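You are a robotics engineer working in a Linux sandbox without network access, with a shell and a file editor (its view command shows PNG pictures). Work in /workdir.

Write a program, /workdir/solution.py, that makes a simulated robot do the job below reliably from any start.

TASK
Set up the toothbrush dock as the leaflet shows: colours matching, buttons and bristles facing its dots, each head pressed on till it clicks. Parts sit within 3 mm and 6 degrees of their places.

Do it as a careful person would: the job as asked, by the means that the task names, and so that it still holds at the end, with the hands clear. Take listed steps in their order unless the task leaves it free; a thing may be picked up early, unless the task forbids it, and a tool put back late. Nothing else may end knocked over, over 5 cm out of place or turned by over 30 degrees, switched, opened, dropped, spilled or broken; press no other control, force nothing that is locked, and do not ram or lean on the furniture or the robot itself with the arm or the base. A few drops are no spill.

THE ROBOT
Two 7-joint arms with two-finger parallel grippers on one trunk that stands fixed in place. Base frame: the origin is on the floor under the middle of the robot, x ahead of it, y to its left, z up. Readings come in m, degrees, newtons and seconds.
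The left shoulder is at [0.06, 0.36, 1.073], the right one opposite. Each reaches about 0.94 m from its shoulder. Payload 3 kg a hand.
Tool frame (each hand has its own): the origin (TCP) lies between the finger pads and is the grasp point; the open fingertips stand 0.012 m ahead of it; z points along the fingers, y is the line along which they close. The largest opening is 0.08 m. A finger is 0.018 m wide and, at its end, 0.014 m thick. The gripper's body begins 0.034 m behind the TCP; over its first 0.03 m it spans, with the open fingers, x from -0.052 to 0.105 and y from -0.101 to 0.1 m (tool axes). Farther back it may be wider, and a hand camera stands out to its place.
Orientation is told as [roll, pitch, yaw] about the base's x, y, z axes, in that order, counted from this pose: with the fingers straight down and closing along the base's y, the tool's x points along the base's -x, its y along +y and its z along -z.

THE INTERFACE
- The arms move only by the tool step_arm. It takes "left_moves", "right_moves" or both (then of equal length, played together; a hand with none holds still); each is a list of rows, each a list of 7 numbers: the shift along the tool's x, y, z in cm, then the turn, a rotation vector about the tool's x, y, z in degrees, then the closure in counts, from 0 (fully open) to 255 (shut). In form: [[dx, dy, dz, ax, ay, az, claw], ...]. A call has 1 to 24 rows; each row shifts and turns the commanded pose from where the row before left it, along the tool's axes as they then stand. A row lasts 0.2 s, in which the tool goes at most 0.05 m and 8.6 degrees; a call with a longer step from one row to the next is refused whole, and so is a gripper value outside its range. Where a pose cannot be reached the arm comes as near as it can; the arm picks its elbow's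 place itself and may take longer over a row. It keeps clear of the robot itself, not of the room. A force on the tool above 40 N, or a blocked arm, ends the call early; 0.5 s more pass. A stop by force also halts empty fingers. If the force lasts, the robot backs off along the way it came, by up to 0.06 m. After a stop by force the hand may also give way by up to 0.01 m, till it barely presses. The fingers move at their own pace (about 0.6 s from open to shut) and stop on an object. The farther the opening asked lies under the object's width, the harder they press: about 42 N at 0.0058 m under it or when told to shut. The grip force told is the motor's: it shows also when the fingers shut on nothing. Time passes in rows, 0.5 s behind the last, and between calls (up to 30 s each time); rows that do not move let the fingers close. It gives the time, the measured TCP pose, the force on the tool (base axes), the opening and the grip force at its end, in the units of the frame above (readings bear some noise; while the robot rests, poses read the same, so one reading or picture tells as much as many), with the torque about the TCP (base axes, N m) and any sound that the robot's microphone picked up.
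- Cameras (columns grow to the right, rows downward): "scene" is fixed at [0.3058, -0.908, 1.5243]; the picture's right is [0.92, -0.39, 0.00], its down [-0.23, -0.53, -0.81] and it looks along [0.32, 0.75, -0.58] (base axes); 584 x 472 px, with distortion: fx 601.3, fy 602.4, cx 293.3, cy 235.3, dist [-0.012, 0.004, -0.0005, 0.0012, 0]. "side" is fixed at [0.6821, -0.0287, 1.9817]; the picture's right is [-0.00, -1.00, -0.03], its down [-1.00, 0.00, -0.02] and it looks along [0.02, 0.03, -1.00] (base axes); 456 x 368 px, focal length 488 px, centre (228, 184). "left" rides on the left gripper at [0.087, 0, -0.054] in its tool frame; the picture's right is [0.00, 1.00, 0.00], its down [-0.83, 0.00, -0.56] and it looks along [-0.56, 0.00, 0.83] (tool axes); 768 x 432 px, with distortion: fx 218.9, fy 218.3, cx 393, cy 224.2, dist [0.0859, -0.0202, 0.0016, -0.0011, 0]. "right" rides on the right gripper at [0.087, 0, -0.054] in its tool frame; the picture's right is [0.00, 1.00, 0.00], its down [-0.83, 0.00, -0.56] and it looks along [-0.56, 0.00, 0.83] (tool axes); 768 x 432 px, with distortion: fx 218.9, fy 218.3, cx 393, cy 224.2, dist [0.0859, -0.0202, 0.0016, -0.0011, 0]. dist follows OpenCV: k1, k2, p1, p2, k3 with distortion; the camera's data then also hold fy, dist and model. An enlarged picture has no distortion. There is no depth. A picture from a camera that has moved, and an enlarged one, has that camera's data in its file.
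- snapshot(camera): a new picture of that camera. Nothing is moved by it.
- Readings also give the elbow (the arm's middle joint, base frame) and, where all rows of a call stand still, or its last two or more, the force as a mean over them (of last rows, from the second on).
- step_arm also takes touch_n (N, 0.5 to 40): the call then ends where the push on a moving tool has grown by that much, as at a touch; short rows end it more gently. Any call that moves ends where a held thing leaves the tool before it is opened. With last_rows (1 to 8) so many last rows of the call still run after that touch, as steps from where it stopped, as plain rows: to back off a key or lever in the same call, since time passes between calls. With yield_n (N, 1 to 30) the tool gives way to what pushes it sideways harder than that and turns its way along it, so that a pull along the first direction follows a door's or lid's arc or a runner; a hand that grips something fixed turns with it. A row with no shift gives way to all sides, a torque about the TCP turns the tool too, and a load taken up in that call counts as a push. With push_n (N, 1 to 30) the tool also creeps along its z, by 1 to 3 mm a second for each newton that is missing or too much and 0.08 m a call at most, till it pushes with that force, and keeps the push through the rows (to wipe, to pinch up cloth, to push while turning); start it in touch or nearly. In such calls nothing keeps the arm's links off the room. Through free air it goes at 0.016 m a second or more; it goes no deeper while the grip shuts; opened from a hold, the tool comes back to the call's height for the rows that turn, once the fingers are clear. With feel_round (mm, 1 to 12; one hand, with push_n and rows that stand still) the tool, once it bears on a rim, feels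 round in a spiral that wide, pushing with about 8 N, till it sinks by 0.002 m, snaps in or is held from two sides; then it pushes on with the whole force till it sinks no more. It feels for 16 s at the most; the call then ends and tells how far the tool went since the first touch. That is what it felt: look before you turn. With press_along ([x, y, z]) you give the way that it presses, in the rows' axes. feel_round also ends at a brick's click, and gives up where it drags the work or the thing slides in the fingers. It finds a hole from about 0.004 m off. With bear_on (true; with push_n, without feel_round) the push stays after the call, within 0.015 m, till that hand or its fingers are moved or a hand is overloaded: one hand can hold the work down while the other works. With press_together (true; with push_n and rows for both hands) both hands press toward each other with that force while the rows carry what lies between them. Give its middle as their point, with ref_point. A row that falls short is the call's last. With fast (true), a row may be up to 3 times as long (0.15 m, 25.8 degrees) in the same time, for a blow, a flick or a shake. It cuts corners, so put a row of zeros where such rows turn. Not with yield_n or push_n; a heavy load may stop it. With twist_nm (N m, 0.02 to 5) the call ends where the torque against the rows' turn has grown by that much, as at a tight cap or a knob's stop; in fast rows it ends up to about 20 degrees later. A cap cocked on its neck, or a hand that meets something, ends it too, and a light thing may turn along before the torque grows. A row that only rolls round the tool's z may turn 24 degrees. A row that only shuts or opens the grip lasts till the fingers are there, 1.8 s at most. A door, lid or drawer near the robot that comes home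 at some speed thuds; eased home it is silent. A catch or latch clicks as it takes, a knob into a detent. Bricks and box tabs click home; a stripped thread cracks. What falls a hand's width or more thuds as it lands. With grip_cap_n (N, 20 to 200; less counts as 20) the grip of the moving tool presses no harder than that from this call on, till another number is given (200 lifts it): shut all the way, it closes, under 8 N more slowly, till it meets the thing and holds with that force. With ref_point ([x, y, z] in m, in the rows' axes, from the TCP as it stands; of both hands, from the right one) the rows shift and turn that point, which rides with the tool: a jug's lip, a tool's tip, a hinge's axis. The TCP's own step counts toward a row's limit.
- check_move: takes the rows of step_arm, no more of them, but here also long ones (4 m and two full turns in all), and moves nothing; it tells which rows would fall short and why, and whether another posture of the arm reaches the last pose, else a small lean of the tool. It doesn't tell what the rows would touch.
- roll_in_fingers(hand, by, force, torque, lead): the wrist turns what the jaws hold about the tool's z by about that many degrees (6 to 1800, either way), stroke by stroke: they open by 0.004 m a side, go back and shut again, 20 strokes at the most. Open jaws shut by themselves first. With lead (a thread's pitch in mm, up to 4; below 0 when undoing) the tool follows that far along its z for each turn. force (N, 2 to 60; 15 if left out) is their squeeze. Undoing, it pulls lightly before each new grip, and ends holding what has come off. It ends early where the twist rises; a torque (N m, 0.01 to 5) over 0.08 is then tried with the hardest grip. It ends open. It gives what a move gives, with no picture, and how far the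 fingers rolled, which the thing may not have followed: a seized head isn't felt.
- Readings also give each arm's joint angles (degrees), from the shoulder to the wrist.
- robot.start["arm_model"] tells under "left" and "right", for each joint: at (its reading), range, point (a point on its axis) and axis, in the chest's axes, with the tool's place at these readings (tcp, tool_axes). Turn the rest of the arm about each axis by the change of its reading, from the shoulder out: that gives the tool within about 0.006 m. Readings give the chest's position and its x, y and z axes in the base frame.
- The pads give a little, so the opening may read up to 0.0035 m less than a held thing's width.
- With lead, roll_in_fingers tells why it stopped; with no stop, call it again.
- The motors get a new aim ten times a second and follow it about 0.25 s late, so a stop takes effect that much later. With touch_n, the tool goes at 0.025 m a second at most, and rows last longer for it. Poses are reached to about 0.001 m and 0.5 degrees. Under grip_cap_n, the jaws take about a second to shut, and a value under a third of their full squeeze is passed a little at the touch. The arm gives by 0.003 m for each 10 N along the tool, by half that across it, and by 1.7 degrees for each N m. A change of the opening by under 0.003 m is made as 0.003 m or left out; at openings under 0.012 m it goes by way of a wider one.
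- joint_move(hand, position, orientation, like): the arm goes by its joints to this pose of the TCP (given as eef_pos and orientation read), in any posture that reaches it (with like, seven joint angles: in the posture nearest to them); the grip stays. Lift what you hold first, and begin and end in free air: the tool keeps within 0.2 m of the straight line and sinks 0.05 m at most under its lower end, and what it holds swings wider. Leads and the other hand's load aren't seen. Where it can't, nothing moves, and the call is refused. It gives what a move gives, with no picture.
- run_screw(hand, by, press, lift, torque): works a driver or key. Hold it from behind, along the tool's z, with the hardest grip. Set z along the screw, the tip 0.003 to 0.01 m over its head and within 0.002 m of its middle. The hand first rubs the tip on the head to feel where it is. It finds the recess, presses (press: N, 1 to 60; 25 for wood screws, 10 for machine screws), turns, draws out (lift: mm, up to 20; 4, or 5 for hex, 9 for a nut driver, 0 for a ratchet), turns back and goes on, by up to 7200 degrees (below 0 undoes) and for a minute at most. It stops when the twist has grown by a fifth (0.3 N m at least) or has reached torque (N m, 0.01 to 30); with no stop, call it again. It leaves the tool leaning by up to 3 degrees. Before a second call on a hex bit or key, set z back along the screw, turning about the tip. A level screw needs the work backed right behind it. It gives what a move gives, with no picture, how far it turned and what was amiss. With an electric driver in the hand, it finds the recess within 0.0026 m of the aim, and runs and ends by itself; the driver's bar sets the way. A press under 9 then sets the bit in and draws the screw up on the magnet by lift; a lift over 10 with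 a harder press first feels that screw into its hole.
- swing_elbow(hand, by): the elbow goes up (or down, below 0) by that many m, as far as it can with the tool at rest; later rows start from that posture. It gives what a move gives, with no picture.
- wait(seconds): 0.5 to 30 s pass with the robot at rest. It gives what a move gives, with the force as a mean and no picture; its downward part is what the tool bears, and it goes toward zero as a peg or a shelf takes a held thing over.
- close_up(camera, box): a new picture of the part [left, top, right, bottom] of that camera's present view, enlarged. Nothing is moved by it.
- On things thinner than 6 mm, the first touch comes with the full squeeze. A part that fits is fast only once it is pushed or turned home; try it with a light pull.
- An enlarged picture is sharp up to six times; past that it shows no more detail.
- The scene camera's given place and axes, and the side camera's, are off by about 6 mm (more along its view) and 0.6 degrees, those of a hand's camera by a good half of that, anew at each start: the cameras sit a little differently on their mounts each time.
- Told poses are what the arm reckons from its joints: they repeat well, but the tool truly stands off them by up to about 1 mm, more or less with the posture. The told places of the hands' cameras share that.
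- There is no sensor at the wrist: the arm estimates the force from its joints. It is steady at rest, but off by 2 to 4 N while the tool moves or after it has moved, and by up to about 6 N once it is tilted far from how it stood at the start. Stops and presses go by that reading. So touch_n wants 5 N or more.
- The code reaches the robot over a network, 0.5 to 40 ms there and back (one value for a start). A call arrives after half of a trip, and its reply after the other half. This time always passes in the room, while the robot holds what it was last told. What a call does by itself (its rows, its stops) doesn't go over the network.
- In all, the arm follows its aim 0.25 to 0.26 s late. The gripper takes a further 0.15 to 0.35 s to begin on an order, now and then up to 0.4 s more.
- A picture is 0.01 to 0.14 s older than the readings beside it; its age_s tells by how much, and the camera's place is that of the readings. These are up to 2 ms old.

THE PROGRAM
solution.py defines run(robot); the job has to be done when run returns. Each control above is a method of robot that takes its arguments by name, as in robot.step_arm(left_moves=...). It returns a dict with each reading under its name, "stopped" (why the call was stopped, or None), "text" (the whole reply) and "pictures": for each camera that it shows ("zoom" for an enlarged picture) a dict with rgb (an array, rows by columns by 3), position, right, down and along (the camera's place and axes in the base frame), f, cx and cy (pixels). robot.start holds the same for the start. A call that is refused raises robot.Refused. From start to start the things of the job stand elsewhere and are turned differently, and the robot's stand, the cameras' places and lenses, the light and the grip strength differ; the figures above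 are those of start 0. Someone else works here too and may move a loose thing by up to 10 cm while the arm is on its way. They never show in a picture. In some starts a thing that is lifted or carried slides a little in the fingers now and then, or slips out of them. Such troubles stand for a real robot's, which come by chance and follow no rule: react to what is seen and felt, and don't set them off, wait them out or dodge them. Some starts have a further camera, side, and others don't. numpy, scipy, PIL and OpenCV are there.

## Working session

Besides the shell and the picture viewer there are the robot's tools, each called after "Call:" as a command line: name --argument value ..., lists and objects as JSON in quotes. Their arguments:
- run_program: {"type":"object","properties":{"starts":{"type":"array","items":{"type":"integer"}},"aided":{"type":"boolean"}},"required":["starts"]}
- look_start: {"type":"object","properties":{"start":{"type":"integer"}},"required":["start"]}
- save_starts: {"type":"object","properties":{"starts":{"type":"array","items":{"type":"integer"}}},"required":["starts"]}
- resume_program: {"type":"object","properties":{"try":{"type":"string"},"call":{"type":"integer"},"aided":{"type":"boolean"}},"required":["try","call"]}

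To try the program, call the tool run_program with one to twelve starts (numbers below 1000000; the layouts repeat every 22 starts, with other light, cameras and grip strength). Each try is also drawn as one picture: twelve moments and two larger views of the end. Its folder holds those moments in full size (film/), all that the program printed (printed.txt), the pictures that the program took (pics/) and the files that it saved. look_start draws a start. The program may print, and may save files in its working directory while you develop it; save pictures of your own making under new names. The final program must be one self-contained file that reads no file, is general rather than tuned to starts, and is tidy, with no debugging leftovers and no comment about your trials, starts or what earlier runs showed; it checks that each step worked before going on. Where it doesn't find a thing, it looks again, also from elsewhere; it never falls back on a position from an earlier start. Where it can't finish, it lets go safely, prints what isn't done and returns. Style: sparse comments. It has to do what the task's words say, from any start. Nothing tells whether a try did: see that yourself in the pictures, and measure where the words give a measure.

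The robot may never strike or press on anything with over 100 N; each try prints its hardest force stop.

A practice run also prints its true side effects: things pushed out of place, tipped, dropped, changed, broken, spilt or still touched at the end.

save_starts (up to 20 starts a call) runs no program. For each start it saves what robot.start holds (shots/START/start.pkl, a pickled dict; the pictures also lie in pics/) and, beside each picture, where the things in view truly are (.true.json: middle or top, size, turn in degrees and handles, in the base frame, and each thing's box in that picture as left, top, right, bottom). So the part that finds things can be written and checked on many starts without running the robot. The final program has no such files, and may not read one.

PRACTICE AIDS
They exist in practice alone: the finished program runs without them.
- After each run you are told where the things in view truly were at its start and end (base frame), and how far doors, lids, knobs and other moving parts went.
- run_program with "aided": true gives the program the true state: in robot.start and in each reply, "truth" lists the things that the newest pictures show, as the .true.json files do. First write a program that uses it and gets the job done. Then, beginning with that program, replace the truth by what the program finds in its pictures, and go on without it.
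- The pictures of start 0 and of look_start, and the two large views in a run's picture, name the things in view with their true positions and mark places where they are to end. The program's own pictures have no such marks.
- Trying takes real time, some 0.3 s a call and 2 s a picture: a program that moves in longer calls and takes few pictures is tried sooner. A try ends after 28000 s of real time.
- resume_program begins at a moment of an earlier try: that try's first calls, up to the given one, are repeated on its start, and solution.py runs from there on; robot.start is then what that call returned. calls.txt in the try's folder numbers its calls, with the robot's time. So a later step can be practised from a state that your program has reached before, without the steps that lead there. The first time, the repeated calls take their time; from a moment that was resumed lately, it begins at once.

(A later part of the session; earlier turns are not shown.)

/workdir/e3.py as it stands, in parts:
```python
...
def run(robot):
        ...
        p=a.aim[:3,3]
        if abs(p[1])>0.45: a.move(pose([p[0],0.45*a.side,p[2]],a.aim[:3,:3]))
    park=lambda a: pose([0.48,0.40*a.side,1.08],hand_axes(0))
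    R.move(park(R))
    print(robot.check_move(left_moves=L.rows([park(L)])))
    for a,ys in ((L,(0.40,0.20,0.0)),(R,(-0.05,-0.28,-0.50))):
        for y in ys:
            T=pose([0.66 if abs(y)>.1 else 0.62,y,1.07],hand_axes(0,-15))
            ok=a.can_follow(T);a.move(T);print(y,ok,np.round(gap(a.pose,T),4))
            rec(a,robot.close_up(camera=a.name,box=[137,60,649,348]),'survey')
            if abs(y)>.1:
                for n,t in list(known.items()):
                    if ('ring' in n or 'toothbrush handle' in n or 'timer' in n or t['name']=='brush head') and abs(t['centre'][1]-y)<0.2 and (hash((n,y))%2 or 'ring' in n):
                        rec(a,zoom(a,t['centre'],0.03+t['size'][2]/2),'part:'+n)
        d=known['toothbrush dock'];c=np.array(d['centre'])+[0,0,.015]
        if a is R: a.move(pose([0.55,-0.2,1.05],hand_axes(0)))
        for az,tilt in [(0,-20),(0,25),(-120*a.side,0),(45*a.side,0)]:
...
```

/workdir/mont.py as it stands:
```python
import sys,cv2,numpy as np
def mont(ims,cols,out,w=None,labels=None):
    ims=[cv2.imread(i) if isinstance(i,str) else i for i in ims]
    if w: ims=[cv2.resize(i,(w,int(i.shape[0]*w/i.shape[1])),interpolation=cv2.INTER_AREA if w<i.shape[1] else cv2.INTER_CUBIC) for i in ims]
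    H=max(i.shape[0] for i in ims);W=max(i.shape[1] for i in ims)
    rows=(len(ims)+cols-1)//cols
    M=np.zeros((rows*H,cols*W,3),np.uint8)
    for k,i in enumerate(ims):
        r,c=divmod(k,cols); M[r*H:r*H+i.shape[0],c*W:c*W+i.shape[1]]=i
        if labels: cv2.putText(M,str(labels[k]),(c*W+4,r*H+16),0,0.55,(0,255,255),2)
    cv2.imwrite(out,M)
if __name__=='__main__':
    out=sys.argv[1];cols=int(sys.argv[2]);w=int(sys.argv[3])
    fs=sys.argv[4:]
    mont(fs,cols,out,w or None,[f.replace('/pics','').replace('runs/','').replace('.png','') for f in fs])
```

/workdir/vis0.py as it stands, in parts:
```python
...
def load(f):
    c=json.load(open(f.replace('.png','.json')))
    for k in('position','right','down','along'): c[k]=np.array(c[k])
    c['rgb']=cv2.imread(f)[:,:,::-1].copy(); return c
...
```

Call:
run_program --starts '[0,1]' --aided true

```text
start 0: the program ran to its end; ended at 60 s after 64 calls; force stops 0; side effects: none; picture: runs/010_start0/film.png
truly, at the start (base frame, m): toothbrush dock middle [0.784, 0.01, 0.755], turned -137.0 degrees; blue toothbrush handle middle [0.793, 0.382, 0.82], turned -77.0 degrees; blue marker ring middle [0.724, -0.294, 0.75], turned 139.0 degrees; pink toothbrush handle middle [0.688, 0.292, 0.82], turned -142.0 degrees; pink marker ring middle [0.747, -0.434, 0.744], turned 116.0 degrees; green toothbrush handle middle [0.771, 0.275, 0.82], turned -92.0 degrees; green marker ring middle [0.705, -0.218, 0.75], turned -90.0 degrees; orange toothbrush handle middle [0.71, 0.399, 0.82], turned -52.0 degrees; orange marker ring middle [0.65, -0.355, 0.75], turned -144.0 degrees; sand timer middle [0.865, 0.312, 0.791], turned -102.0 degrees; brush head middle [0.823, -0.218, 0.792],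 turned -110.0 degrees; brush head middle [0.823, -0.267, 0.792], turned -75.0 degrees; brush head middle [0.823, -0.315, 0.792], turned -55.0 degrees; brush head middle [0.823, -0.362, 0.792], turned -100.0 degrees; handle tray middle [0.782, 0.329, 0.753], turned -102.0 degrees
truly, at the end (base frame, m): toothbrush dock middle [0.784, 0.01, 0.755], turned -137.0 degrees; blue toothbrush handle middle [0.793, 0.382, 0.82], turned -77.0 degrees; blue marker ring middle [0.724, -0.294, 0.75], turned 139.0 degrees; pink toothbrush handle middle [0.688, 0.292, 0.82], turned -142.0 degrees; pink marker ring middle [0.747, -0.434, 0.744], turned 116.0 degrees; green toothbrush handle middle [0.771, 0.275, 0.82], turned -92.0 degrees; green marker ring middle [0.705, -0.218, 0.75], turned -90.0 degrees; orange toothbrush handle middle [0.71, 0.399, 0.82], turned -52.0 degrees; orange marker ring middle [0.65, -0.355, 0.75], turned -144.0 degrees; sand timer middle [0.865, 0.312, 0.791], turned -102.0 degrees; brush head middle [0.823, -0.218, 0.792], turned -110.0 degrees; brush head middle [0.823, -0.267, 0.792], turned -75.0 degrees; brush head middle [0.823, -0.315, 0.792], turned -55.0 degrees; brush head middle [0.823, -0.362, 0.792], turned -100.0 degrees
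{'stopped': None, 'text': 'every row is in reach', 'every row is in reach': '', 'truth': [{'name': 'toothbrush dock', 'centre': [0.784, 0.01, 0.755], 'size': [0.25, 0.084, 0.03], 'yaw': -137.0, 'tilt': 0, 'foot_top_z': [0.74, 0.77]}, {'name': 'blue toothbrush handle', 'centre': [0.793, 0.382, 0.82], 'size': [0.026, 0.026, 0.147], 'yaw': -77.0, 'tilt': 0, 'foot_top_z': [0.746, 0.893]}, {'name': 'blue marker ring', 'centre': [0.724, -0.294, 0.75], 'size': [0.021, 0.02, 0.008], 'yaw': 139.0, 'tilt': 0, 'foot_top_z': [0.746, 0.754]}, {'name': 'pink toothbrush handle', 'centre': [0.688, 0.292, 0.82], 'size': [0.026, 0.026, 0.147], 'yaw': -142.0, 'tilt': 0, 'foot_top_z': [0.746, 0.893]}, {'name': 'pink marker ring', 'centre': [0.747, -0.434, 0.744], 'size': [0.021, 0.02, 0.008], 'yaw': 116.0, 'tilt': 0, 'foot_top_z': [0.74, 0.748]}, {'name': 'green toothbrush handle', 'centre': [0.771, 0.275, 0.82], 'size': [0.026, 0.026, 0.147], 'yaw': -92.0, 'tilt': 0, 'foot_top_z': [0.746, 0.893]}, {'name': 'green marker ring', 'centre': [0.705, -0.218, 0.75], 'size': [0.021, 0.02, 0.008], 'yaw': -90.0, 'tilt': 0, 'foot_top_z': [0.746, 0.754]}, {'name': 'orange toothbrush handle', 'centre': [0.71, 0.399, 0.82], 'size': [0.026, 0.026, 0.147], 'yaw': -52.0, 'tilt': 0, 'foot_top_z': [0.746, 0.893]}, {'name': 'orange marker ring', 'centre': [0.65, -0.355, 0.75], 'size': [0.021, 0.02, 0.008], 'yaw': -144.0, 'tilt': 0, 'foot_top_z': [0.746, 0.754]}, {'name': 'sand timer', 'centre': [0.865, 0.312, 0.791], 'size': [0.026, 0.026, 0.09], 'yaw': -102.0, 'tilt': 0, 'foot_top_z': [0.746, 0.836]}, {'name': 'brush head', 'centre': [0.823, -0.218, 0.792], 'size': [0.016, 0.019, 0.086], 'yaw': -110.0, 'tilt': 0, 'foot_top_z': [0.749, 0.835]}, {'name': 'brush head', 'centre': [0.823, -0.267, 0.792], 'size':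 [0.016, 0.019, 0.086], 'yaw': -75.0, 'tilt': 0, 'foot_top_z': [0.749, 0.835]}, {'name': 'brush head', 'centre': [0.823, -0.315, 0.792], 'size': [0.016, 0.019, 0.086], 'yaw': -55.0, 'tilt': 0, 'foot_top_z': [0.749, 0.835]}, {'name': 'brush head', 'centre': [0.823, -0.362, 0.792], 'size': [0.016, 0.019, 0.086], 'yaw': -100.0, 'tilt': 0, 'foot_top_z': [0.749, 0.835]}, {'name': 'handle tray', 'centre': [0.782, 0.329, 0.753], 'size': [0.23, 0.27, 0.026], 'yaw': -102.0, 'tilt': 0, 'foot_top_z': [0.74, 0.766]}], 'pictures': {}}
0.4 True [0.0004 0.1991]
0.2 True [0.0009 0.1991]
0.0 True [0.0009 0.1991]
-0.05 True [0.0013 0.1876]
-0.28 True [0.0009 0.1414]
-0.5 True [0.0011 0.1414]

start 1: the program ran to its end; ended at 57 s after 62 calls; force stops 0; side effects: none; picture: runs/010_start1/film.png
truly, at the start (base frame, m): toothbrush dock middle [0.697, -0.126, 0.755], turned 16.0 degrees; blue toothbrush handle middle [0.74, 0.194, 0.82], turned -67.0 degrees; blue marker ring middle [0.71, -0.481, 0.75], turned 109.0 degrees; pink toothbrush handle middle [0.65, 0.088, 0.82], turned -132.0 degrees; pink marker ring middle [0.706, -0.363, 0.75], turned -172.0 degrees; green toothbrush handle middle [0.735, 0.084, 0.82], turned -82.0 degrees; green marker ring middle [0.656, -0.311, 0.75], turned -90.0 degrees; orange toothbrush handle middle [0.655, 0.198, 0.82], turned -42.0 degrees; orange marker ring middle [0.717, -0.42, 0.75], turned 117.0 degrees; sand timer middle [0.822, 0.135, 0.791], turned -92.0 degrees; brush head middle [0.775, -0.311, 0.792], turned -110.0 degrees; brush head middle [0.774, -0.361, 0.792], turned -75.0 degrees; brush head middle [0.774, -0.409, 0.792], turned -55.0 degrees; brush head middle [0.774, -0.456, 0.792], turned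 -100.0 degrees; brush head tray middle [0.716, -0.384, 0.753], turned -90.0 degrees; clothes airer middle [0.5, 0.9, 0.649], turned -90.0 degrees
truly, at the end (base frame, m): toothbrush dock middle [0.697, -0.126, 0.755], turned 16.0 degrees; blue toothbrush handle middle [0.74, 0.194, 0.82], turned -67.0 degrees; blue marker ring middle [0.71, -0.481, 0.75], turned 109.0 degrees; pink toothbrush handle middle [0.65, 0.088, 0.82], turned -132.0 degrees; pink marker ring middle [0.706, -0.363, 0.75], turned -172.0 degrees; green toothbrush handle middle [0.735, 0.084, 0.82], turned -82.0 degrees; green marker ring middle [0.656, -0.311, 0.75], turned -90.0 degrees; orange toothbrush handle middle [0.655, 0.198, 0.82], turned -42.0 degrees; orange marker ring middle [0.717, -0.42, 0.75], turned 117.0 degrees; sand timer middle [0.822, 0.135, 0.791], turned -92.0 degrees; brush head middle [0.775, -0.311, 0.792], turned -110.0 degrees; brush head middle [0.774, -0.361, 0.792], turned -75.0 degrees; brush head middle [0.774, -0.409, 0.792], turned -55.0 degrees; brush head middle [0.774, -0.456, 0.792], turned -100.0 degrees; brush head tray middle [0.716, -0.384, 0.753], turned -90.0 degrees
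{'stopped': None, 'text': 'every row is in reach', 'every row is in reach': '', 'truth': [{'name': 'toothbrush dock', 'centre': [0.697, -0.126, 0.755], 'size': [0.25, 0.084, 0.03], 'yaw': 16.0, 'tilt': 0, 'foot_top_z': [0.74, 0.77]}, {'name': 'blue toothbrush handle', 'centre': [0.74, 0.194, 0.82], 'size': [0.026, 0.026, 0.147], 'yaw': -67.0, 'tilt': 0, 'foot_top_z': [0.746, 0.893]}, {'name': 'blue marker ring', 'centre': [0.71, -0.481, 0.75], 'size': [0.021, 0.02, 0.008], 'yaw': 109.0, 'tilt': 0, 'foot_top_z': [0.746, 0.754]}, {'name': 'pink toothbrush handle', 'centre': [0.65, 0.088, 0.82], 'size': [0.026, 0.026, 0.147], 'yaw': -132.0, 'tilt': 0, 'foot_top_z': [0.746, 0.893]}, {'name': 'pink marker ring', 'centre': [0.706, -0.363, 0.75], 'size': [0.021, 0.02, 0.008], 'yaw': -172.0, 'tilt': 0, 'foot_top_z': [0.746, 0.754]}, {'name': 'green toothbrush handle', 'centre': [0.735, 0.084, 0.82], 'size': [0.026, 0.026, 0.147], 'yaw': -82.0, 'tilt': 0, 'foot_top_z': [0.746, 0.893]}, {'name': 'green marker ring', 'centre': [0.656, -0.311, 0.75], 'size': [0.021, 0.02, 0.008], 'yaw': -90.0, 'tilt': 0, 'foot_top_z': [0.746, 0.754]}, {'name': 'orange toothbrush handle', 'centre': [0.655, 0.198, 0.82], 'size': [0.026, 0.026, 0.147], 'yaw': -42.0, 'tilt': 0, 'foot_top_z': [0.746, 0.893]}, {'name': 'orange marker ring', 'centre': [0.717, -0.42, 0.75], 'size': [0.021, 0.02, 0.008], 'yaw': 117.0, 'tilt': 0, 'foot_top_z': [0.746, 0.754]}, {'name': 'sand timer', 'centre': [0.822, 0.135, 0.791], 'size': [0.026, 0.026, 0.09], 'yaw': -92.0, 'tilt': 0, 'foot_top_z': [0.746, 0.836]}, {'name': 'brush head', 'centre': [0.775, -0.311, 0.792], 'size': [0.016, 0.019, 0.086], 'yaw': -110.0, 'tilt': 0, 'foot_top_z': [0.749, 0.835]}, {'name': 'brush head', 'centre': [0.774, -0.361, 0.792], 'size': [0.016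, 0.019, 0.086], 'yaw': -75.0, 'tilt': 0, 'foot_top_z': [0.749, 0.835]}, {'name': 'brush head', 'centre': [0.774, -0.409, 0.792], 'size': [0.016, 0.019, 0.086], 'yaw': -55.0, 'tilt': 0, 'foot_top_z': [0.749, 0.835]}, {'name': 'brush head', 'centre': [0.774, -0.456, 0.792], 'size': [0.016, 0.019, 0.086], 'yaw': -100.0, 'tilt': 0, 'foot_top_z': [0.749, 0.835]}, {'name': 'brush head tray', 'centre': [0.716, -0.384, 0.753], 'size': [0.23, 0.27, 0.026], 'yaw': -90.0, 'tilt': 0, 'foot_top_z': [0.74, 0.766]}], 'pictures': {}}
0.4 True [0.0004 0.1414]
0.2 True [0.0008 0.2236]
0.0 True [0.0004 0.2236]
-0.05 True [0.0006 0.3162]
-0.28 True [0.0012 0.1414]
-0.5 True [0.0014 0.1414]
```

```bash
cd /workdir && sed -i '/print(robot.check_move/d; s/;print(y,ok,np.round(gap(a.pose,T),4))//' e3.py && cat src/a_base.py e3.py > solution.py; ls runs/010_start0
```

```text
calls.txt
film
film.png
log.pkl
pics
printed.txt
solution.py
```

Call:
run_program --starts '[2,3,4,5,8,9,13,15,17,19]' --aided true

```text
start 2: the program ran to its end; ended at 59 s after 60 calls; force stops 0; side effects: none; picture: runs/011_start2/film.png
truly, at the start (base frame, m): toothbrush dock middle [0.756, -0.027, 0.755], turned -53.0 degrees; blue toothbrush handle middle [0.772, 0.374, 0.82], turned -82.0 degrees; blue marker ring middle [0.772, -0.29, 0.75], turned 131.0 degrees; pink toothbrush handle middle [0.658, 0.294, 0.82], turned -147.0 degrees; pink marker ring middle [0.749, -0.43, 0.744], turned -136.0 degrees; green toothbrush handle middle [0.74, 0.269, 0.82], turned -97.0 degrees; green marker ring middle [0.705, -0.218, 0.75], turned -90.0 degrees; orange toothbrush handle middle [0.691, 0.399, 0.82], turned -57.0 degrees; orange marker ring middle [0.645, -0.337,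 0.75], turned -81.0 degrees; sand timer middle [0.837, 0.296, 0.791], turned -107.0 degrees; brush head middle [0.823, -0.217, 0.792], turned -110.0 degrees; brush head middle [0.823, -0.266, 0.792], turned -75.0 degrees; brush head middle [0.824, -0.315, 0.792], turned -55.0 degrees; brush head middle [0.823, -0.362, 0.792], turned -100.0 degrees; brush head tray middle [0.765, -0.29, 0.753], turned -90.0 degrees
truly, at the end (base frame, m): toothbrush dock middle [0.756, -0.027, 0.755], turned -53.0 degrees; blue toothbrush handle middle [0.772, 0.374, 0.82], turned -82.0 degrees; blue marker ring middle [0.772, -0.29, 0.75], turned 131.0 degrees; pink toothbrush handle middle [0.658, 0.294, 0.82], turned -147.0 degrees; pink marker ring middle [0.749, -0.43, 0.744], turned -136.0 degrees; green toothbrush handle middle [0.74, 0.269, 0.82], turned -97.0 degrees; green marker ring middle [0.705, -0.218, 0.75], turned -90.0 degrees; orange toothbrush handle middle [0.691, 0.399, 0.82], turned -57.0 degrees; orange marker ring middle [0.645, -0.337, 0.75], turned -81.0 degrees; sand timer middle [0.837, 0.296, 0.791], turned -107.0 degrees; brush head middle [0.823, -0.217, 0.792], turned -110.0 degrees; brush head middle [0.823, -0.266, 0.792], turned -75.0 degrees; brush head middle [0.824, -0.315, 0.792], turned -55.0 degrees; brush head middle [0.823, -0.362, 0.792], turned -100.0 degrees; handle tray middle [0.756, 0.322, 0.753], turned -107.0 degrees

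start 3: the program ran to its end; ended at 56 s after 55 calls; force stops 0; side effects: none; picture: runs/011_start3/film.png
truly, at the start (base frame, m): toothbrush dock middle [0.683, 0.009, 0.755], turned -134.0 degrees; blue toothbrush handle middle [0.703, 0.39, 0.82], turned -50.0 degrees; blue marker ring middle [0.698, -0.3, 0.75], turned 118.0 degrees; pink toothbrush handle middle [0.649, 0.262, 0.82], turned -115.0 degrees; pink marker ring middle [0.704, -0.365, 0.75], turned 11.0 degrees; green toothbrush handle middle [0.731, 0.284, 0.82], turned -65.0 degrees; green marker ring middle [0.64, -0.208, 0.75], turned -91.0 degrees; orange toothbrush handle middle [0.621, 0.369, 0.82], turned -25.0 degrees; orange marker ring middle [0.647, -0.433, 0.744], turned -93.0 degrees; sand timer middle [0.8, 0.359, 0.791], turned -75.0 degrees; brush head middle [0.758, -0.21, 0.792], turned -111.0 degrees; brush head middle [0.757, -0.259, 0.792], turned -76.0 degrees; brush head middle [0.757, -0.308, 0.792], turned -56.0 degrees; brush head middle [0.755, -0.354, 0.792], turned -101.0 degrees; handle tray middle [0.717, 0.337, 0.753], turned -75.0 degrees; brush head tray middle [0.699, -0.281, 0.753], turned -91.0 degrees
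truly, at the end (base frame, m): toothbrush dock middle [0.683, 0.009, 0.755], turned -134.0 degrees; blue toothbrush handle middle [0.703, 0.39, 0.82], turned -50.0 degrees; blue marker ring middle [0.698, -0.3, 0.75], turned 118.0 degrees; pink toothbrush handle middle [0.649, 0.262, 0.82], turned -115.0 degrees; pink marker ring middle [0.704, -0.365, 0.75], turned 11.0 degrees; green toothbrush handle middle [0.731, 0.284, 0.82], turned -65.0 degrees; green marker ring middle [0.64, -0.208, 0.75], turned -91.0 degrees; orange toothbrush handle middle [0.621, 0.369, 0.82], turned -25.0 degrees; orange marker ring middle [0.647, -0.433, 0.744], turned -93.0 degrees; sand timer middle [0.8, 0.359, 0.791], turned -75.0 degrees; brush head middle [0.758, -0.21, 0.792], turned -111.0 degrees; brush head middle [0.757, -0.259, 0.792], turned -76.0 degrees; brush head middle [0.757, -0.308, 0.792], turned -56.0 degrees; brush head middle [0.755, -0.354, 0.792], turned -101.0 degrees; handle tray middle [0.717, 0.337, 0.753], turned -75.0 degrees; brush head tray middle [0.699, -0.281, 0.753], turned -91.0 degrees

start 4: the program ran to its end; ended at 56 s after 61 calls; force stops 0; side effects: none; picture: runs/011_start4/film.png
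truly, at the start (base frame, m): toothbrush dock middle [0.734, -0.036, 0.755], turned -111.0 degrees; blue toothbrush handle middle [0.753, 0.31, 0.82], turned -55.0 degrees; blue marker ring middle [0.749, -0.423, 0.75], turned -143.0 degrees; pink toothbrush handle middle [0.689, 0.186, 0.82], turned -120.0 degrees; pink marker ring middle [0.655, -0.393, 0.75], turned -106.0 degrees; green toothbrush handle middle [0.773, 0.202, 0.82], turned -70.0 degrees; green marker ring middle [0.686, -0.273, 0.75], turned -88.0 degrees; orange toothbrush handle middle [0.669, 0.295, 0.82], turned -30.0 degrees; orange marker ring middle [0.729, -0.329, 0.75], turned -84.0 degrees; sand timer middle [0.846, 0.271, 0.791], turned -80.0 degrees; brush head middle [0.804, -0.267, 0.792], turned -108.0 degrees; brush head middle [0.806, -0.316, 0.792], turned -73.0 degrees; brush head middle [0.808, -0.365, 0.792], turned -53.0 degrees; brush head middle [0.81, -0.411, 0.792], turned -98.0 degrees; brush head tray middle [0.749, -0.342, 0.753], turned -88.0 degrees; handle tray middle [0.763, 0.256, 0.753], turned -80.0 degrees
truly, at the end (base frame, m): toothbrush dock middle [0.734, -0.036, 0.755], turned -111.0 degrees; blue toothbrush handle middle [0.753, 0.31, 0.82], turned -55.0 degrees; blue marker ring middle [0.749, -0.423, 0.75], turned -143.0 degrees; pink toothbrush handle middle [0.689, 0.186, 0.82], turned -120.0 degrees; pink marker ring middle [0.655, -0.393, 0.75], turned -106.0 degrees; green toothbrush handle middle [0.773, 0.202, 0.82], turned -70.0 degrees; green marker ring middle [0.686, -0.273, 0.75], turned -88.0 degrees; orange toothbrush handle middle [0.669, 0.295, 0.82], turned -30.0 degrees; orange marker ring middle [0.729, -0.329, 0.75],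 turned -84.0 degrees; sand timer middle [0.846, 0.271, 0.791], turned -80.0 degrees; brush head middle [0.804, -0.267, 0.792], turned -108.0 degrees; brush head middle [0.806, -0.316, 0.792], turned -73.0 degrees; brush head middle [0.808, -0.365, 0.792], turned -53.0 degrees; brush head middle [0.81, -0.411, 0.792], turned -98.0 degrees; brush head tray middle [0.749, -0.342, 0.753], turned -88.0 degrees

start 5: the program ran to its end; ended at 57 s after 59 calls; force stops 0; side effects: none; picture: runs/011_start5/film.png
truly, at the start (base frame, m): toothbrush dock middle [0.782, 0.06, 0.755], turned -162.0 degrees; blue toothbrush handle middle [0.773, 0.385, 0.82], turned -71.0 degrees; blue marker ring middle [0.649, -0.315, 0.75], turned 9.0 degrees; pink toothbrush handle middle [0.677, 0.284, 0.82], turned -136.0 degrees; pink marker ring middle [0.64, -0.253, 0.75], turned -168.0 degrees; green toothbrush handle middle [0.762, 0.276, 0.82], turned -86.0 degrees; green marker ring middle [0.671, -0.165, 0.75], turned -90.0 degrees; orange toothbrush handle middle [0.688, 0.394, 0.82], turned -46.0 degrees; orange marker ring middle [0.739, -0.274, 0.75], turned 27.0 degrees; sand timer middle [0.852, 0.322, 0.791], turned -96.0 degrees; brush head middle [0.79, -0.164, 0.792], turned -110.0 degrees; brush head middle [0.79, -0.214, 0.792], turned -75.0 degrees; brush head middle [0.79, -0.262, 0.792], turned -55.0 degrees; brush head middle [0.789, -0.309, 0.792], turned -100.0 degrees; brush head tray middle [0.731, -0.237, 0.753], turned -90.0 degrees; handle tray middle [0.767, 0.33, 0.753], turned -96.0 degrees
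truly, at the end (base frame, m): toothbrush dock middle [0.782, 0.06, 0.755], turned -162.0 degrees; blue toothbrush handle middle [0.773, 0.385, 0.82], turned -71.0 degrees; blue marker ring middle [0.649, -0.315, 0.75], turned 9.0 degrees; pink toothbrush handle middle [0.677, 0.284, 0.82], turned -136.0 degrees; pink marker ring middle [0.64, -0.253, 0.75], turned -168.0 degrees; green toothbrush handle middle [0.762, 0.276, 0.82], turned -86.0 degrees; green marker ring middle [0.671, -0.165, 0.75], turned -90.0 degrees; orange toothbrush handle middle [0.688, 0.394, 0.82], turned -46.0 degrees; orange marker ring middle [0.739, -0.274, 0.75], turned 27.0 degrees; sand timer middle [0.852, 0.322, 0.791], turned -96.0 degrees; brush head middle [0.79, -0.164, 0.792], turned -110.0 degrees; brush head middle [0.79, -0.214, 0.792], turned -75.0 degrees; brush head middle [0.79, -0.262, 0.792], turned -55.0 degrees; brush head middle [0.789, -0.309, 0.792], turned -100.0 degrees; handle tray middle [0.767, 0.33, 0.753], turned -96.0 degrees

start 8: the program ran to its end; ended at 55 s after 63 calls; force stops 0; side effects: none; picture: runs/011_start8/film.png
truly, at the start (base frame, m): toothbrush dock middle [0.7, -0.049, 0.755], turned 126.0 degrees; blue toothbrush handle middle [0.727, 0.349, 0.82], turned -67.0 degrees; blue marker ring middle [0.707, -0.476, 0.744], turned 72.0 degrees; pink toothbrush handle middle [0.638, 0.242, 0.82], turned -132.0 degrees; pink marker ring middle [0.596, -0.309, 0.75], turned -58.0 degrees; green toothbrush handle middle [0.723, 0.239, 0.82], turned -82.0 degrees; green marker ring middle [0.655, -0.268, 0.75], turned -90.0 degrees; orange toothbrush handle middle [0.642, 0.352, 0.82], turned -42.0 degrees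; orange marker ring middle [0.721, -0.429, 0.75], turned -131.0 degrees; sand timer middle [0.81, 0.291, 0.791], turned -92.0 degrees; brush head middle [0.773, -0.268, 0.792], turned -110.0 degrees; brush head middle [0.773, -0.317, 0.792], turned -75.0 degrees; brush head middle [0.773, -0.365, 0.792], turned -55.0 degrees; brush head middle [0.773, -0.412, 0.792], turned -100.0 degrees; handle tray middle [0.725, 0.294, 0.753], turned -92.0 degrees; brush head tray middle [0.715, -0.34, 0.753], turned -90.0 degrees
truly, at the end (base frame, m): toothbrush dock middle [0.7, -0.049, 0.755], turned 126.0 degrees; blue toothbrush handle middle [0.727, 0.349, 0.82], turned -67.0 degrees; blue marker ring middle [0.707, -0.476, 0.744], turned 72.0 degrees; pink toothbrush handle middle [0.638, 0.242, 0.82], turned -132.0 degrees; pink marker ring middle [0.596, -0.309, 0.75], turned -58.0 degrees; green toothbrush handle middle [0.723, 0.239, 0.82], turned -82.0 degrees; green marker ring middle [0.655, -0.268, 0.75], turned -90.0 degrees; orange toothbrush handle middle [0.642, 0.352, 0.82], turned -42.0 degrees; orange marker ring middle [0.721, -0.429, 0.75], turned -131.0 degrees; sand timer middle [0.81, 0.291, 0.791], turned -92.0 degrees; brush head middle [0.773, -0.268, 0.792], turned -110.0 degrees; brush head middle [0.773, -0.317, 0.792], turned -75.0 degrees; brush head middle [0.773, -0.365, 0.792], turned -55.0 degrees; brush head middle [0.773, -0.412, 0.792], turned -100.0 degrees; brush head tray middle [0.715, -0.34, 0.753], turned -90.0 degrees; handle tray middle [0.725, 0.294, 0.753], turned -92.0 degrees

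start 9: the program ran to its end; ended at 55 s after 60 calls; force stops 0; side effects: none; picture: runs/011_start9/film.png
truly, at the start (base frame, m): toothbrush dock middle [0.733, -0.098, 0.755], turned 12.0 degrees; blue toothbrush handle middle [0.75, 0.214, 0.82], turned -86.0 degrees; blue marker ring middle [0.616, -0.464, 0.75], turned 120.0 degrees; pink toothbrush handle middle [0.631, 0.142, 0.82], turned -151.0 degrees; pink marker ring middle [0.678, -0.475, 0.75], turned -47.0 degrees; green toothbrush handle middle [0.71, 0.111, 0.82], turned -101.0 degrees; green marker ring middle [0.601, -0.308, 0.75], turned -90.0 degrees; orange toothbrush handle middle [0.67, 0.245, 0.82], turned -61.0 degrees; orange marker ring middle [0.642, -0.386, 0.75], turned -43.0 degrees; sand timer middle [0.809, 0.132, 0.791], turned -111.0 degrees; brush head middle [0.72, -0.308, 0.792], turned -110.0 degrees; brush head middle [0.719, -0.357, 0.792], turned -75.0 degrees; brush head middle [0.719, -0.406, 0.792], turned -55.0 degrees; brush head middle [0.719, -0.453, 0.792], turned -100.0 degrees; brush head tray middle [0.661, -0.381, 0.753], turned -90.0 degrees; handle tray middle [0.73, 0.163, 0.753], turned -111.0 degrees
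truly, at the end (base frame, m): toothbrush dock middle [0.733, -0.098, 0.755], turned 12.0 degrees; blue toothbrush handle middle [0.75, 0.214, 0.82], turned -86.0 degrees; blue marker ring middle [0.616, -0.464, 0.75], turned 120.0 degrees; pink toothbrush handle middle [0.631, 0.142, 0.82], turned -151.0 degrees; pink marker ring middle [0.678, -0.475, 0.75], turned -47.0 degrees; green toothbrush handle middle [0.71, 0.111, 0.82], turned -101.0 degrees; green marker ring middle [0.601, -0.308, 0.75], turned -90.0 degrees; orange toothbrush handle middle [0.67, 0.245, 0.82], turned -61.0 degrees; orange marker ring middle [0.642, -0.386, 0.75], turned -43.0 degrees; sand timer middle [0.809, 0.132, 0.791], turned -111.0 degrees; brush head middle [0.72, -0.308, 0.792], turned -110.0 degrees; brush head middle [0.719, -0.357, 0.792], turned -75.0 degrees; brush head middle [0.719, -0.406, 0.792], turned -55.0 degrees; brush head middle [0.719, -0.453, 0.792], turned -100.0 degrees; brush head tray middle [0.661, -0.381, 0.753], turned -90.0 degrees

start 13: the program ran to its end; ended at 57 s after 59 calls; force stops 0; side effects: none; picture: runs/011_start13/film.png
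truly, at the start (base frame, m): toothbrush dock middle [0.759, -0.123, 0.755], turned -167.0 degrees; blue toothbrush handle middle [0.739, 0.237, 0.82], turned -48.0 degrees; blue marker ring middle [0.653, -0.376, 0.75], turned 1.0 degrees; pink toothbrush handle middle [0.69, 0.107, 0.82], turned -113.0 degrees; pink marker ring middle [0.65, -0.472, 0.75], turned 167.0 degrees; green toothbrush handle middle [0.772, 0.132, 0.82], turned -63.0 degrees; green marker ring middle [0.705, -0.318, 0.75], turned -90.0 degrees; orange toothbrush handle middle [0.658, 0.212, 0.82], turned -23.0 degrees; orange marker ring middle [0.706, -0.531, 0.744], turned -158.0 degrees; sand timer middle [0.837, 0.209, 0.791], turned -73.0 degrees; brush head middle [0.823, -0.318, 0.792], turned -110.0 degrees; brush head middle [0.823, -0.367, 0.792], turned -75.0 degrees; brush head middle [0.823, -0.415, 0.792], turned -55.0 degrees; brush head middle [0.823, -0.462, 0.792], turned -100.0 degrees; handle tray middle [0.755, 0.184, 0.753], turned -73.0 degrees
truly, at the end (base frame, m): toothbrush dock middle [0.759, -0.123, 0.755], turned -167.0 degrees; blue toothbrush handle middle [0.739, 0.237, 0.82], turned -48.0 degrees; blue marker ring middle [0.653, -0.376, 0.75], turned 1.0 degrees; pink toothbrush handle middle [0.69, 0.107, 0.82], turned -113.0 degrees; pink marker ring middle [0.65, -0.472, 0.75], turned 167.0 degrees; green toothbrush handle middle [0.772, 0.132, 0.82], turned -63.0 degrees; green marker ring middle [0.705, -0.318, 0.75], turned -90.0 degrees; orange toothbrush handle middle [0.658, 0.212, 0.82], turned -23.0 degrees; orange marker ring middle [0.706, -0.531, 0.744], turned -158.0 degrees; sand timer middle [0.837, 0.209, 0.791], turned -73.0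 degrees; brush head middle [0.823, -0.318, 0.792], turned -110.0 degrees; brush head middle [0.823, -0.367, 0.792], turned -75.0 degrees; brush head middle [0.823, -0.415, 0.792], turned -55.0 degrees; brush head middle [0.823, -0.462, 0.792], turned -100.0 degrees; brush head tray middle [0.765, -0.39, 0.753], turned -90.0 degrees
no 0 -20

start 15: the program ran to its end; ended at 59 s after 61 calls; force stops 0; side effects: none; picture: runs/011_start15/film.png
truly, at the start (base frame, m): toothbrush dock middle [0.749, 0.029, 0.755], turned 138.0 degrees; blue toothbrush handle middle [0.758, 0.36, 0.82], turned -60.0 degrees; blue marker ring middle [0.743, -0.418, 0.744], turned -135.0 degrees; pink toothbrush handle middle [0.683, 0.243, 0.82], turned -125.0 degrees; pink marker ring middle [0.663, -0.434, 0.744], turned -80.0 degrees; green toothbrush handle middle [0.767, 0.25, 0.82], turned -75.0 degrees; green marker ring middle [0.705, -0.218, 0.75], turned -90.0 degrees; orange toothbrush handle middle [0.673, 0.352, 0.82], turned -35.0 degrees; orange marker ring middle [0.645, -0.331, 0.75], turned 107.0 degrees; sand timer middle [0.847, 0.313, 0.791], turned -85.0 degrees; brush head middle [0.823, -0.217, 0.792], turned -110.0 degrees; brush head middle [0.823, -0.266, 0.792], turned -75.0 degrees; brush head middle [0.824, -0.315, 0.792], turned -55.0 degrees; brush head middle [0.823, -0.362, 0.792], turned -100.0 degrees; handle tray middle [0.763, 0.305, 0.753], turned -85.0 degrees
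truly, at the end (base frame, m): toothbrush dock middle [0.749, 0.029, 0.755], turned 138.0 degrees; blue toothbrush handle middle [0.758, 0.36, 0.82], turned -60.0 degrees; blue marker ring middle [0.743, -0.418, 0.744], turned -135.0 degrees; pink toothbrush handle middle [0.683, 0.243, 0.82], turned -125.0 degrees; pink marker ring middle [0.663, -0.434, 0.744], turned -80.0 degrees; green toothbrush handle middle [0.767, 0.25, 0.82], turned -75.0 degrees; green marker ring middle [0.705, -0.218, 0.75], turned -90.0 degrees; orange toothbrush handle middle [0.673, 0.352, 0.82], turned -35.0 degrees; orange marker ring middle [0.645, -0.331, 0.75], turned 107.0 degrees; sand timer middle [0.847, 0.313, 0.791], turned -85.0 degrees; brush head middle [0.823, -0.217, 0.792], turned -110.0 degrees; brush head middle [0.823, -0.266, 0.792], turned -75.0 degrees; brush head middle [0.824, -0.315, 0.792], turned -55.0 degrees; brush head middle [0.823, -0.362, 0.792], turned -100.0 degrees; handle tray middle [0.763, 0.305, 0.753], turned -85.0 degrees

start 17: the program ran to its end; ended at 56 s after 55 calls; force stops 0; side effects: none; picture: runs/011_start17/film.png
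truly, at the start (base frame, m): toothbrush dock middle [0.68, -0.132, 0.755], turned 108.0 degrees; blue toothbrush handle middle [0.786, 0.197, 0.82], turned -62.0 degrees; blue marker ring middle [0.717, -0.41, 0.75], turned 31.0 degrees; pink toothbrush handle middle [0.708, 0.082, 0.82], turned -127.0 degrees; pink marker ring middle [0.736, -0.49, 0.75], turned 141.0 degrees; green toothbrush handle middle [0.793, 0.087, 0.82], turned -77.0 degrees; green marker ring middle [0.68, -0.373, 0.75], turned -88.0 degrees; orange toothbrush handle middle [0.701, 0.191, 0.82], turned -37.0 degrees; orange marker ring middle [0.651, -0.538, 0.75], turned 35.0 degrees; sand timer middle [0.874, 0.147, 0.791], turned -87.0 degrees; brush head middle [0.798, -0.367, 0.792], turned -108.0 degrees; brush head middle [0.8, -0.417, 0.792], turned -73.0 degrees; brush head middle [0.802, -0.465, 0.792], turned -53.0 degrees; brush head middle [0.804, -0.512, 0.792], turned -98.0 degrees; handle tray middle [0.789, 0.142, 0.753], turned -87.0 degrees; brush head tray middle [0.743, -0.442, 0.753], turned -88.0 degrees
truly, at the end (base frame, m): toothbrush dock middle [0.68, -0.132, 0.755], turned 108.0 degrees; blue toothbrush handle middle [0.786, 0.197, 0.82], turned -62.0 degrees; blue marker ring middle [0.717, -0.41, 0.75], turned 31.0 degrees; pink toothbrush handle middle [0.708, 0.082, 0.82], turned -127.0 degrees; pink marker ring middle [0.736, -0.49, 0.75], turned 141.0 degrees; green toothbrush handle middle [0.793, 0.087, 0.82], turned -77.0 degrees; green marker ring middle [0.68, -0.373, 0.75], turned -88.0 degrees; orange toothbrush handle middle [0.701, 0.191, 0.82], turned -37.0 degrees; orange marker ring middle [0.651, -0.538, 0.75], turned 35.0 degrees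; sand timer middle [0.874, 0.147, 0.791], turned -87.0 degrees; brush head middle [0.798, -0.367, 0.792], turned -108.0 degrees; brush head middle [0.8, -0.417, 0.792], turned -73.0 degrees; brush head middle [0.802, -0.465, 0.792], turned -53.0 degrees; brush head middle [0.804, -0.512, 0.792], turned -98.0 degrees; brush head tray middle [0.743, -0.442, 0.753], turned -88.0 degrees

start 19: the program ran to its end; ended at 59 s after 58 calls; force stops 0; side effects: none; picture: runs/011_start19/film.png
truly, at the start (base frame, m): toothbrush dock middle [0.741, 0.035, 0.755], turned -14.0 degrees; blue toothbrush handle middle [0.754, 0.39, 0.82], turned -60.0 degrees; blue marker ring middle [0.747, -0.393, 0.75], turned 57.0 degrees; pink toothbrush handle middle [0.679, 0.273, 0.82], turned -125.0 degrees; pink marker ring middle [0.853, -0.371, 0.75], turned -158.0 degrees; green toothbrush handle middle [0.764, 0.281, 0.82], turned -75.0 degrees; green marker ring middle [0.692, -0.224, 0.75], turned -88.0 degrees; orange toothbrush handle middle [0.669, 0.383, 0.82], turned -35.0 degrees; orange marker ring middle [0.732, -0.336, 0.75], turned 18.0 degrees; sand timer middle [0.844, 0.343, 0.791], turned -85.0 degrees; brush head middle [0.81, -0.219, 0.792], turned -108.0 degrees; brush head middle [0.812, -0.268, 0.792], turned -73.0 degrees; brush head middle [0.814, -0.316, 0.792], turned -53.0 degrees; brush head middle [0.815, -0.363, 0.792], turned -98.0 degrees; clothes airer middle [0.55, 1.0, 0.649], turned -90.0 degrees; brush head tray middle [0.754, -0.294, 0.753], turned -88.0 degrees
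truly, at the end (base frame, m): toothbrush dock middle [0.741, 0.035, 0.755], turned -14.0 degrees; blue toothbrush handle middle [0.754, 0.39, 0.82], turned -60.0 degrees; blue marker ring middle [0.747, -0.393, 0.75], turned 57.0 degrees; pink toothbrush handle middle [0.679, 0.273, 0.82], turned -125.0 degrees; pink marker ring middle [0.853, -0.371, 0.75], turned -158.0 degrees; green toothbrush handle middle [0.764, 0.281, 0.82], turned -75.0 degrees; green marker ring middle [0.692, -0.224, 0.75], turned -88.0 degrees; orange toothbrush handle middle [0.669, 0.383, 0.82], turned -35.0 degrees; orange marker ring middle [0.732, -0.336, 0.75], turned 18.0 degrees; sand timer middle [0.844, 0.343, 0.791], turned -85.0 degrees; brush head middle [0.81, -0.219, 0.792], turned -108.0 degrees; brush head middle [0.812, -0.268, 0.792], turned -73.0 degrees; brush head middle [0.814, -0.316, 0.792], turned -53.0 degrees; brush head middle [0.815, -0.363, 0.792], turned -98.0 degrees; handle tray middle [0.759, 0.335, 0.753], turned -85.0 degrees; brush head tray middle [0.754, -0.294, 0.753], turned -88.0 degrees
```

```bash
cd /workdir && cat > data.py <<'E'
import pickle,glob,cv2,numpy as np,re
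def logs():
    fs=sorted(glob.glob('runs/01[01]_start*/log.pkl'),key=lambda f:int(re.search(r'start(\d+)',f).group(1)))
    for f in fs:
        d=pickle.load(open(f,'rb'))
        for e in d['log']: e['pic']['rgb']=cv2.imdecode(e['pic']['rgb'],1)
        d['n']=int(re.search(r'start(\d+)',f).group(1))
        yield d
E
python3 - <<'E'
from data import *
from mont import mont
ims=[];lab=[]
for d in logs():
    s=[e for e in d['log'] if e['tag']=='survey']
    ims.append(s[4]['pic']['rgb'][:,:,::-1].copy());lab.append(d['n'])
mont(ims,3,'pics/m.png',620,lab)
E
```

```text
(no output)
```

View /workdir/pics/m.png

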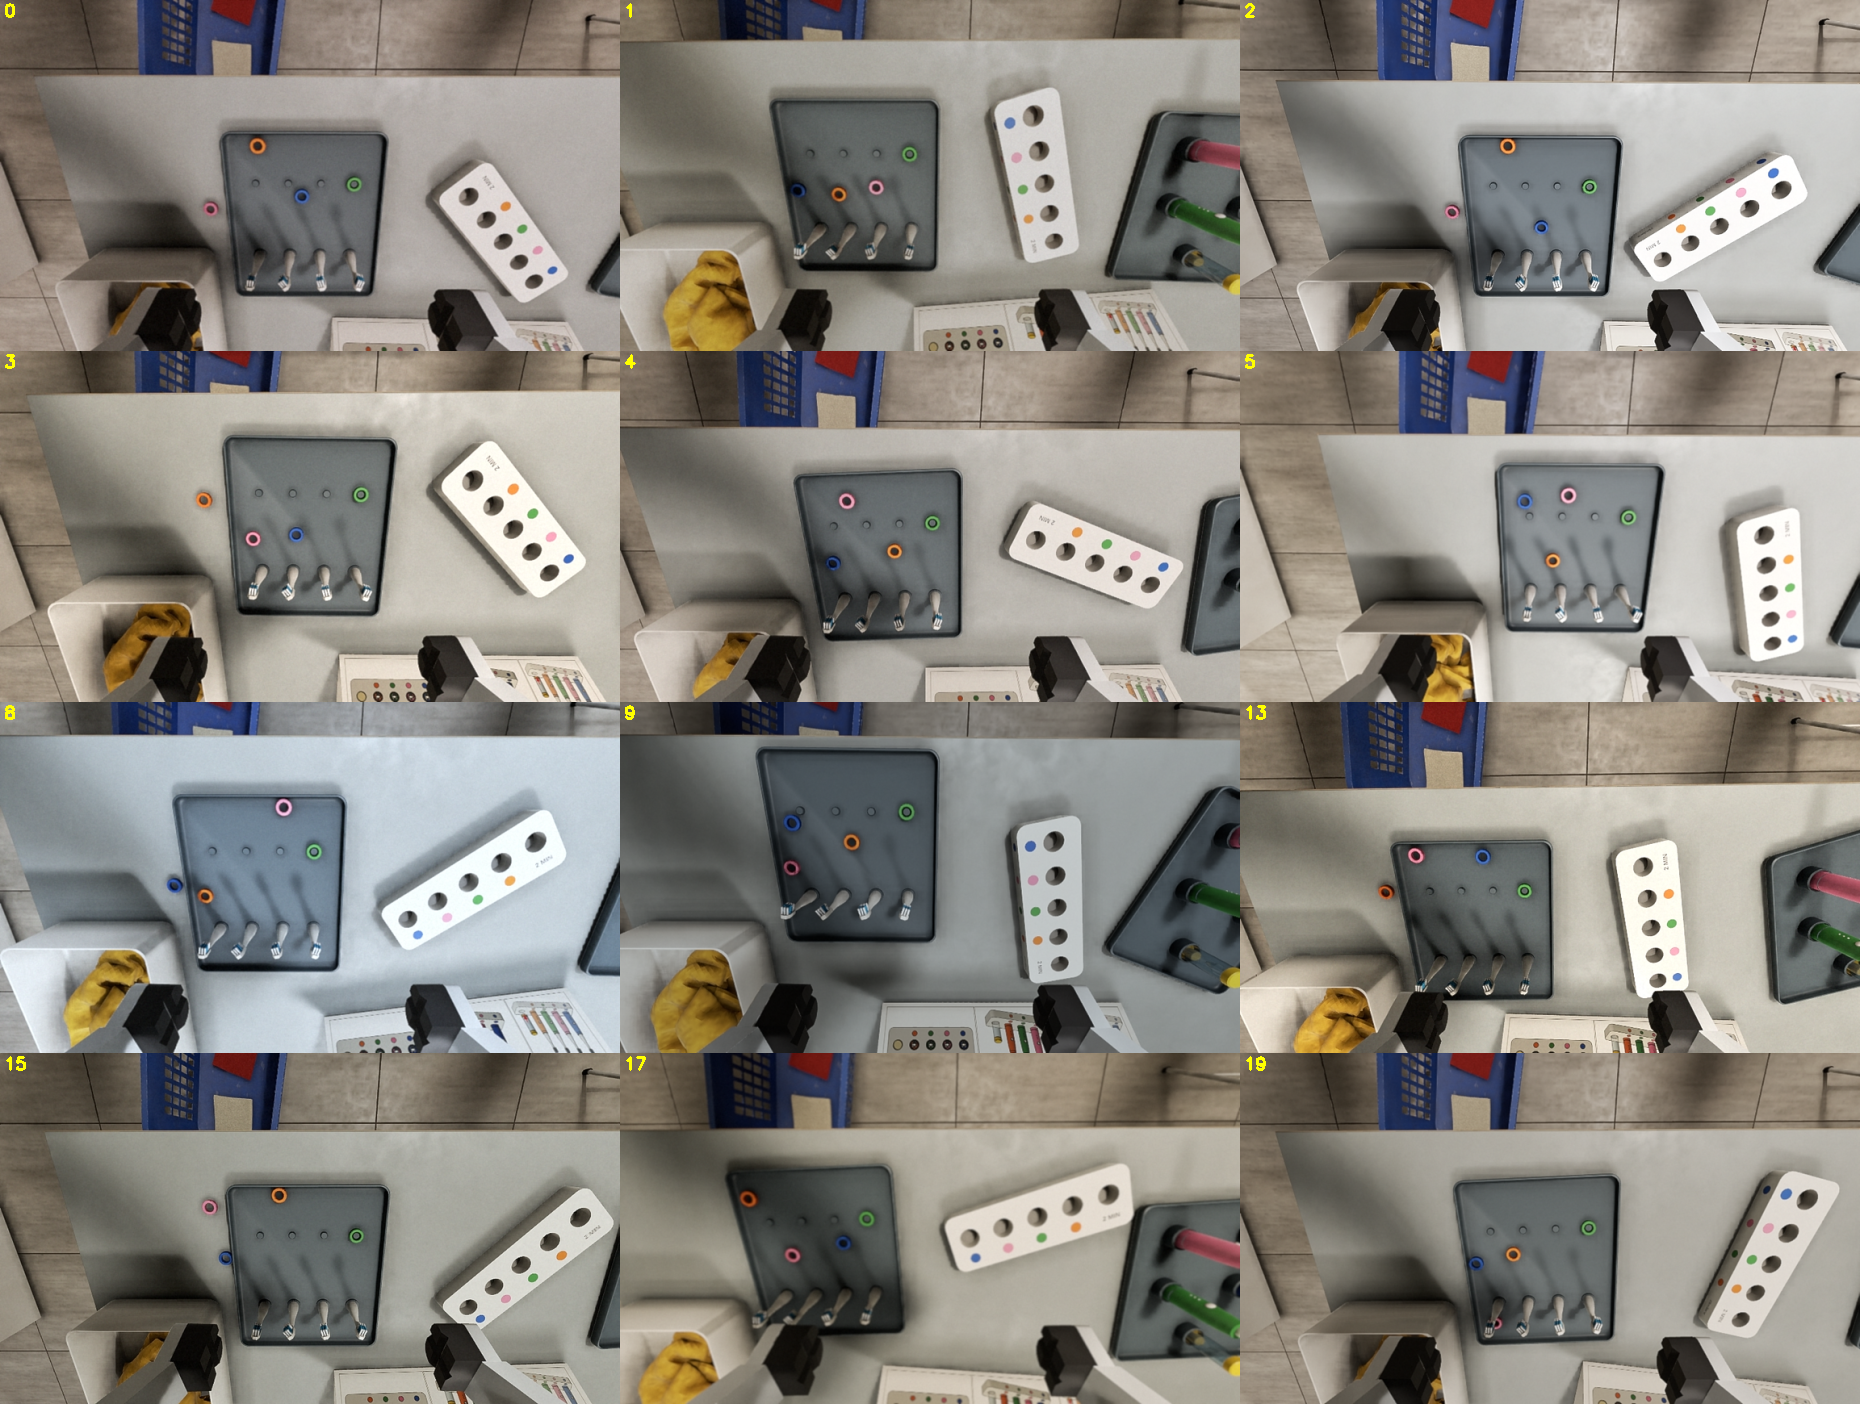

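```bash
cd /workdir && python3 - <<'E'
from data import *
from mont import mont
ims=[];lab=[]
for d in logs():
    if d['n'] in (0,8,19):
        s=[e for e in d['log'] if e['tag'].startswith('part:')]
        pick=[e for e in s if 'brush head' in e['tag']][:1]+[e for e in s if 'ring' in e['tag']][:1]+[e for e in s if 'timer' in e['tag']][:1]
        for e in pick: ims.append(e['pic']['rgb'][:,:,::-1].copy());lab.append(str(d['n'])+e['tag'])
mont(ims,3,'pics/m.png',620,lab)
a=cv2.imread('runs/008_start7/pics/217_zoom.png')[220:435,80:480];b=cv2.imread('runs/009_start7/pics/252_zoom.png')[200:415,300:480]
cv2.imwrite('pics/m2.png',cv2.resize(np.hstack([a,b]),None,fx=3,fy=3,interpolation=cv2.INTER_CUBIC))
E
```

```text
(no output)
```

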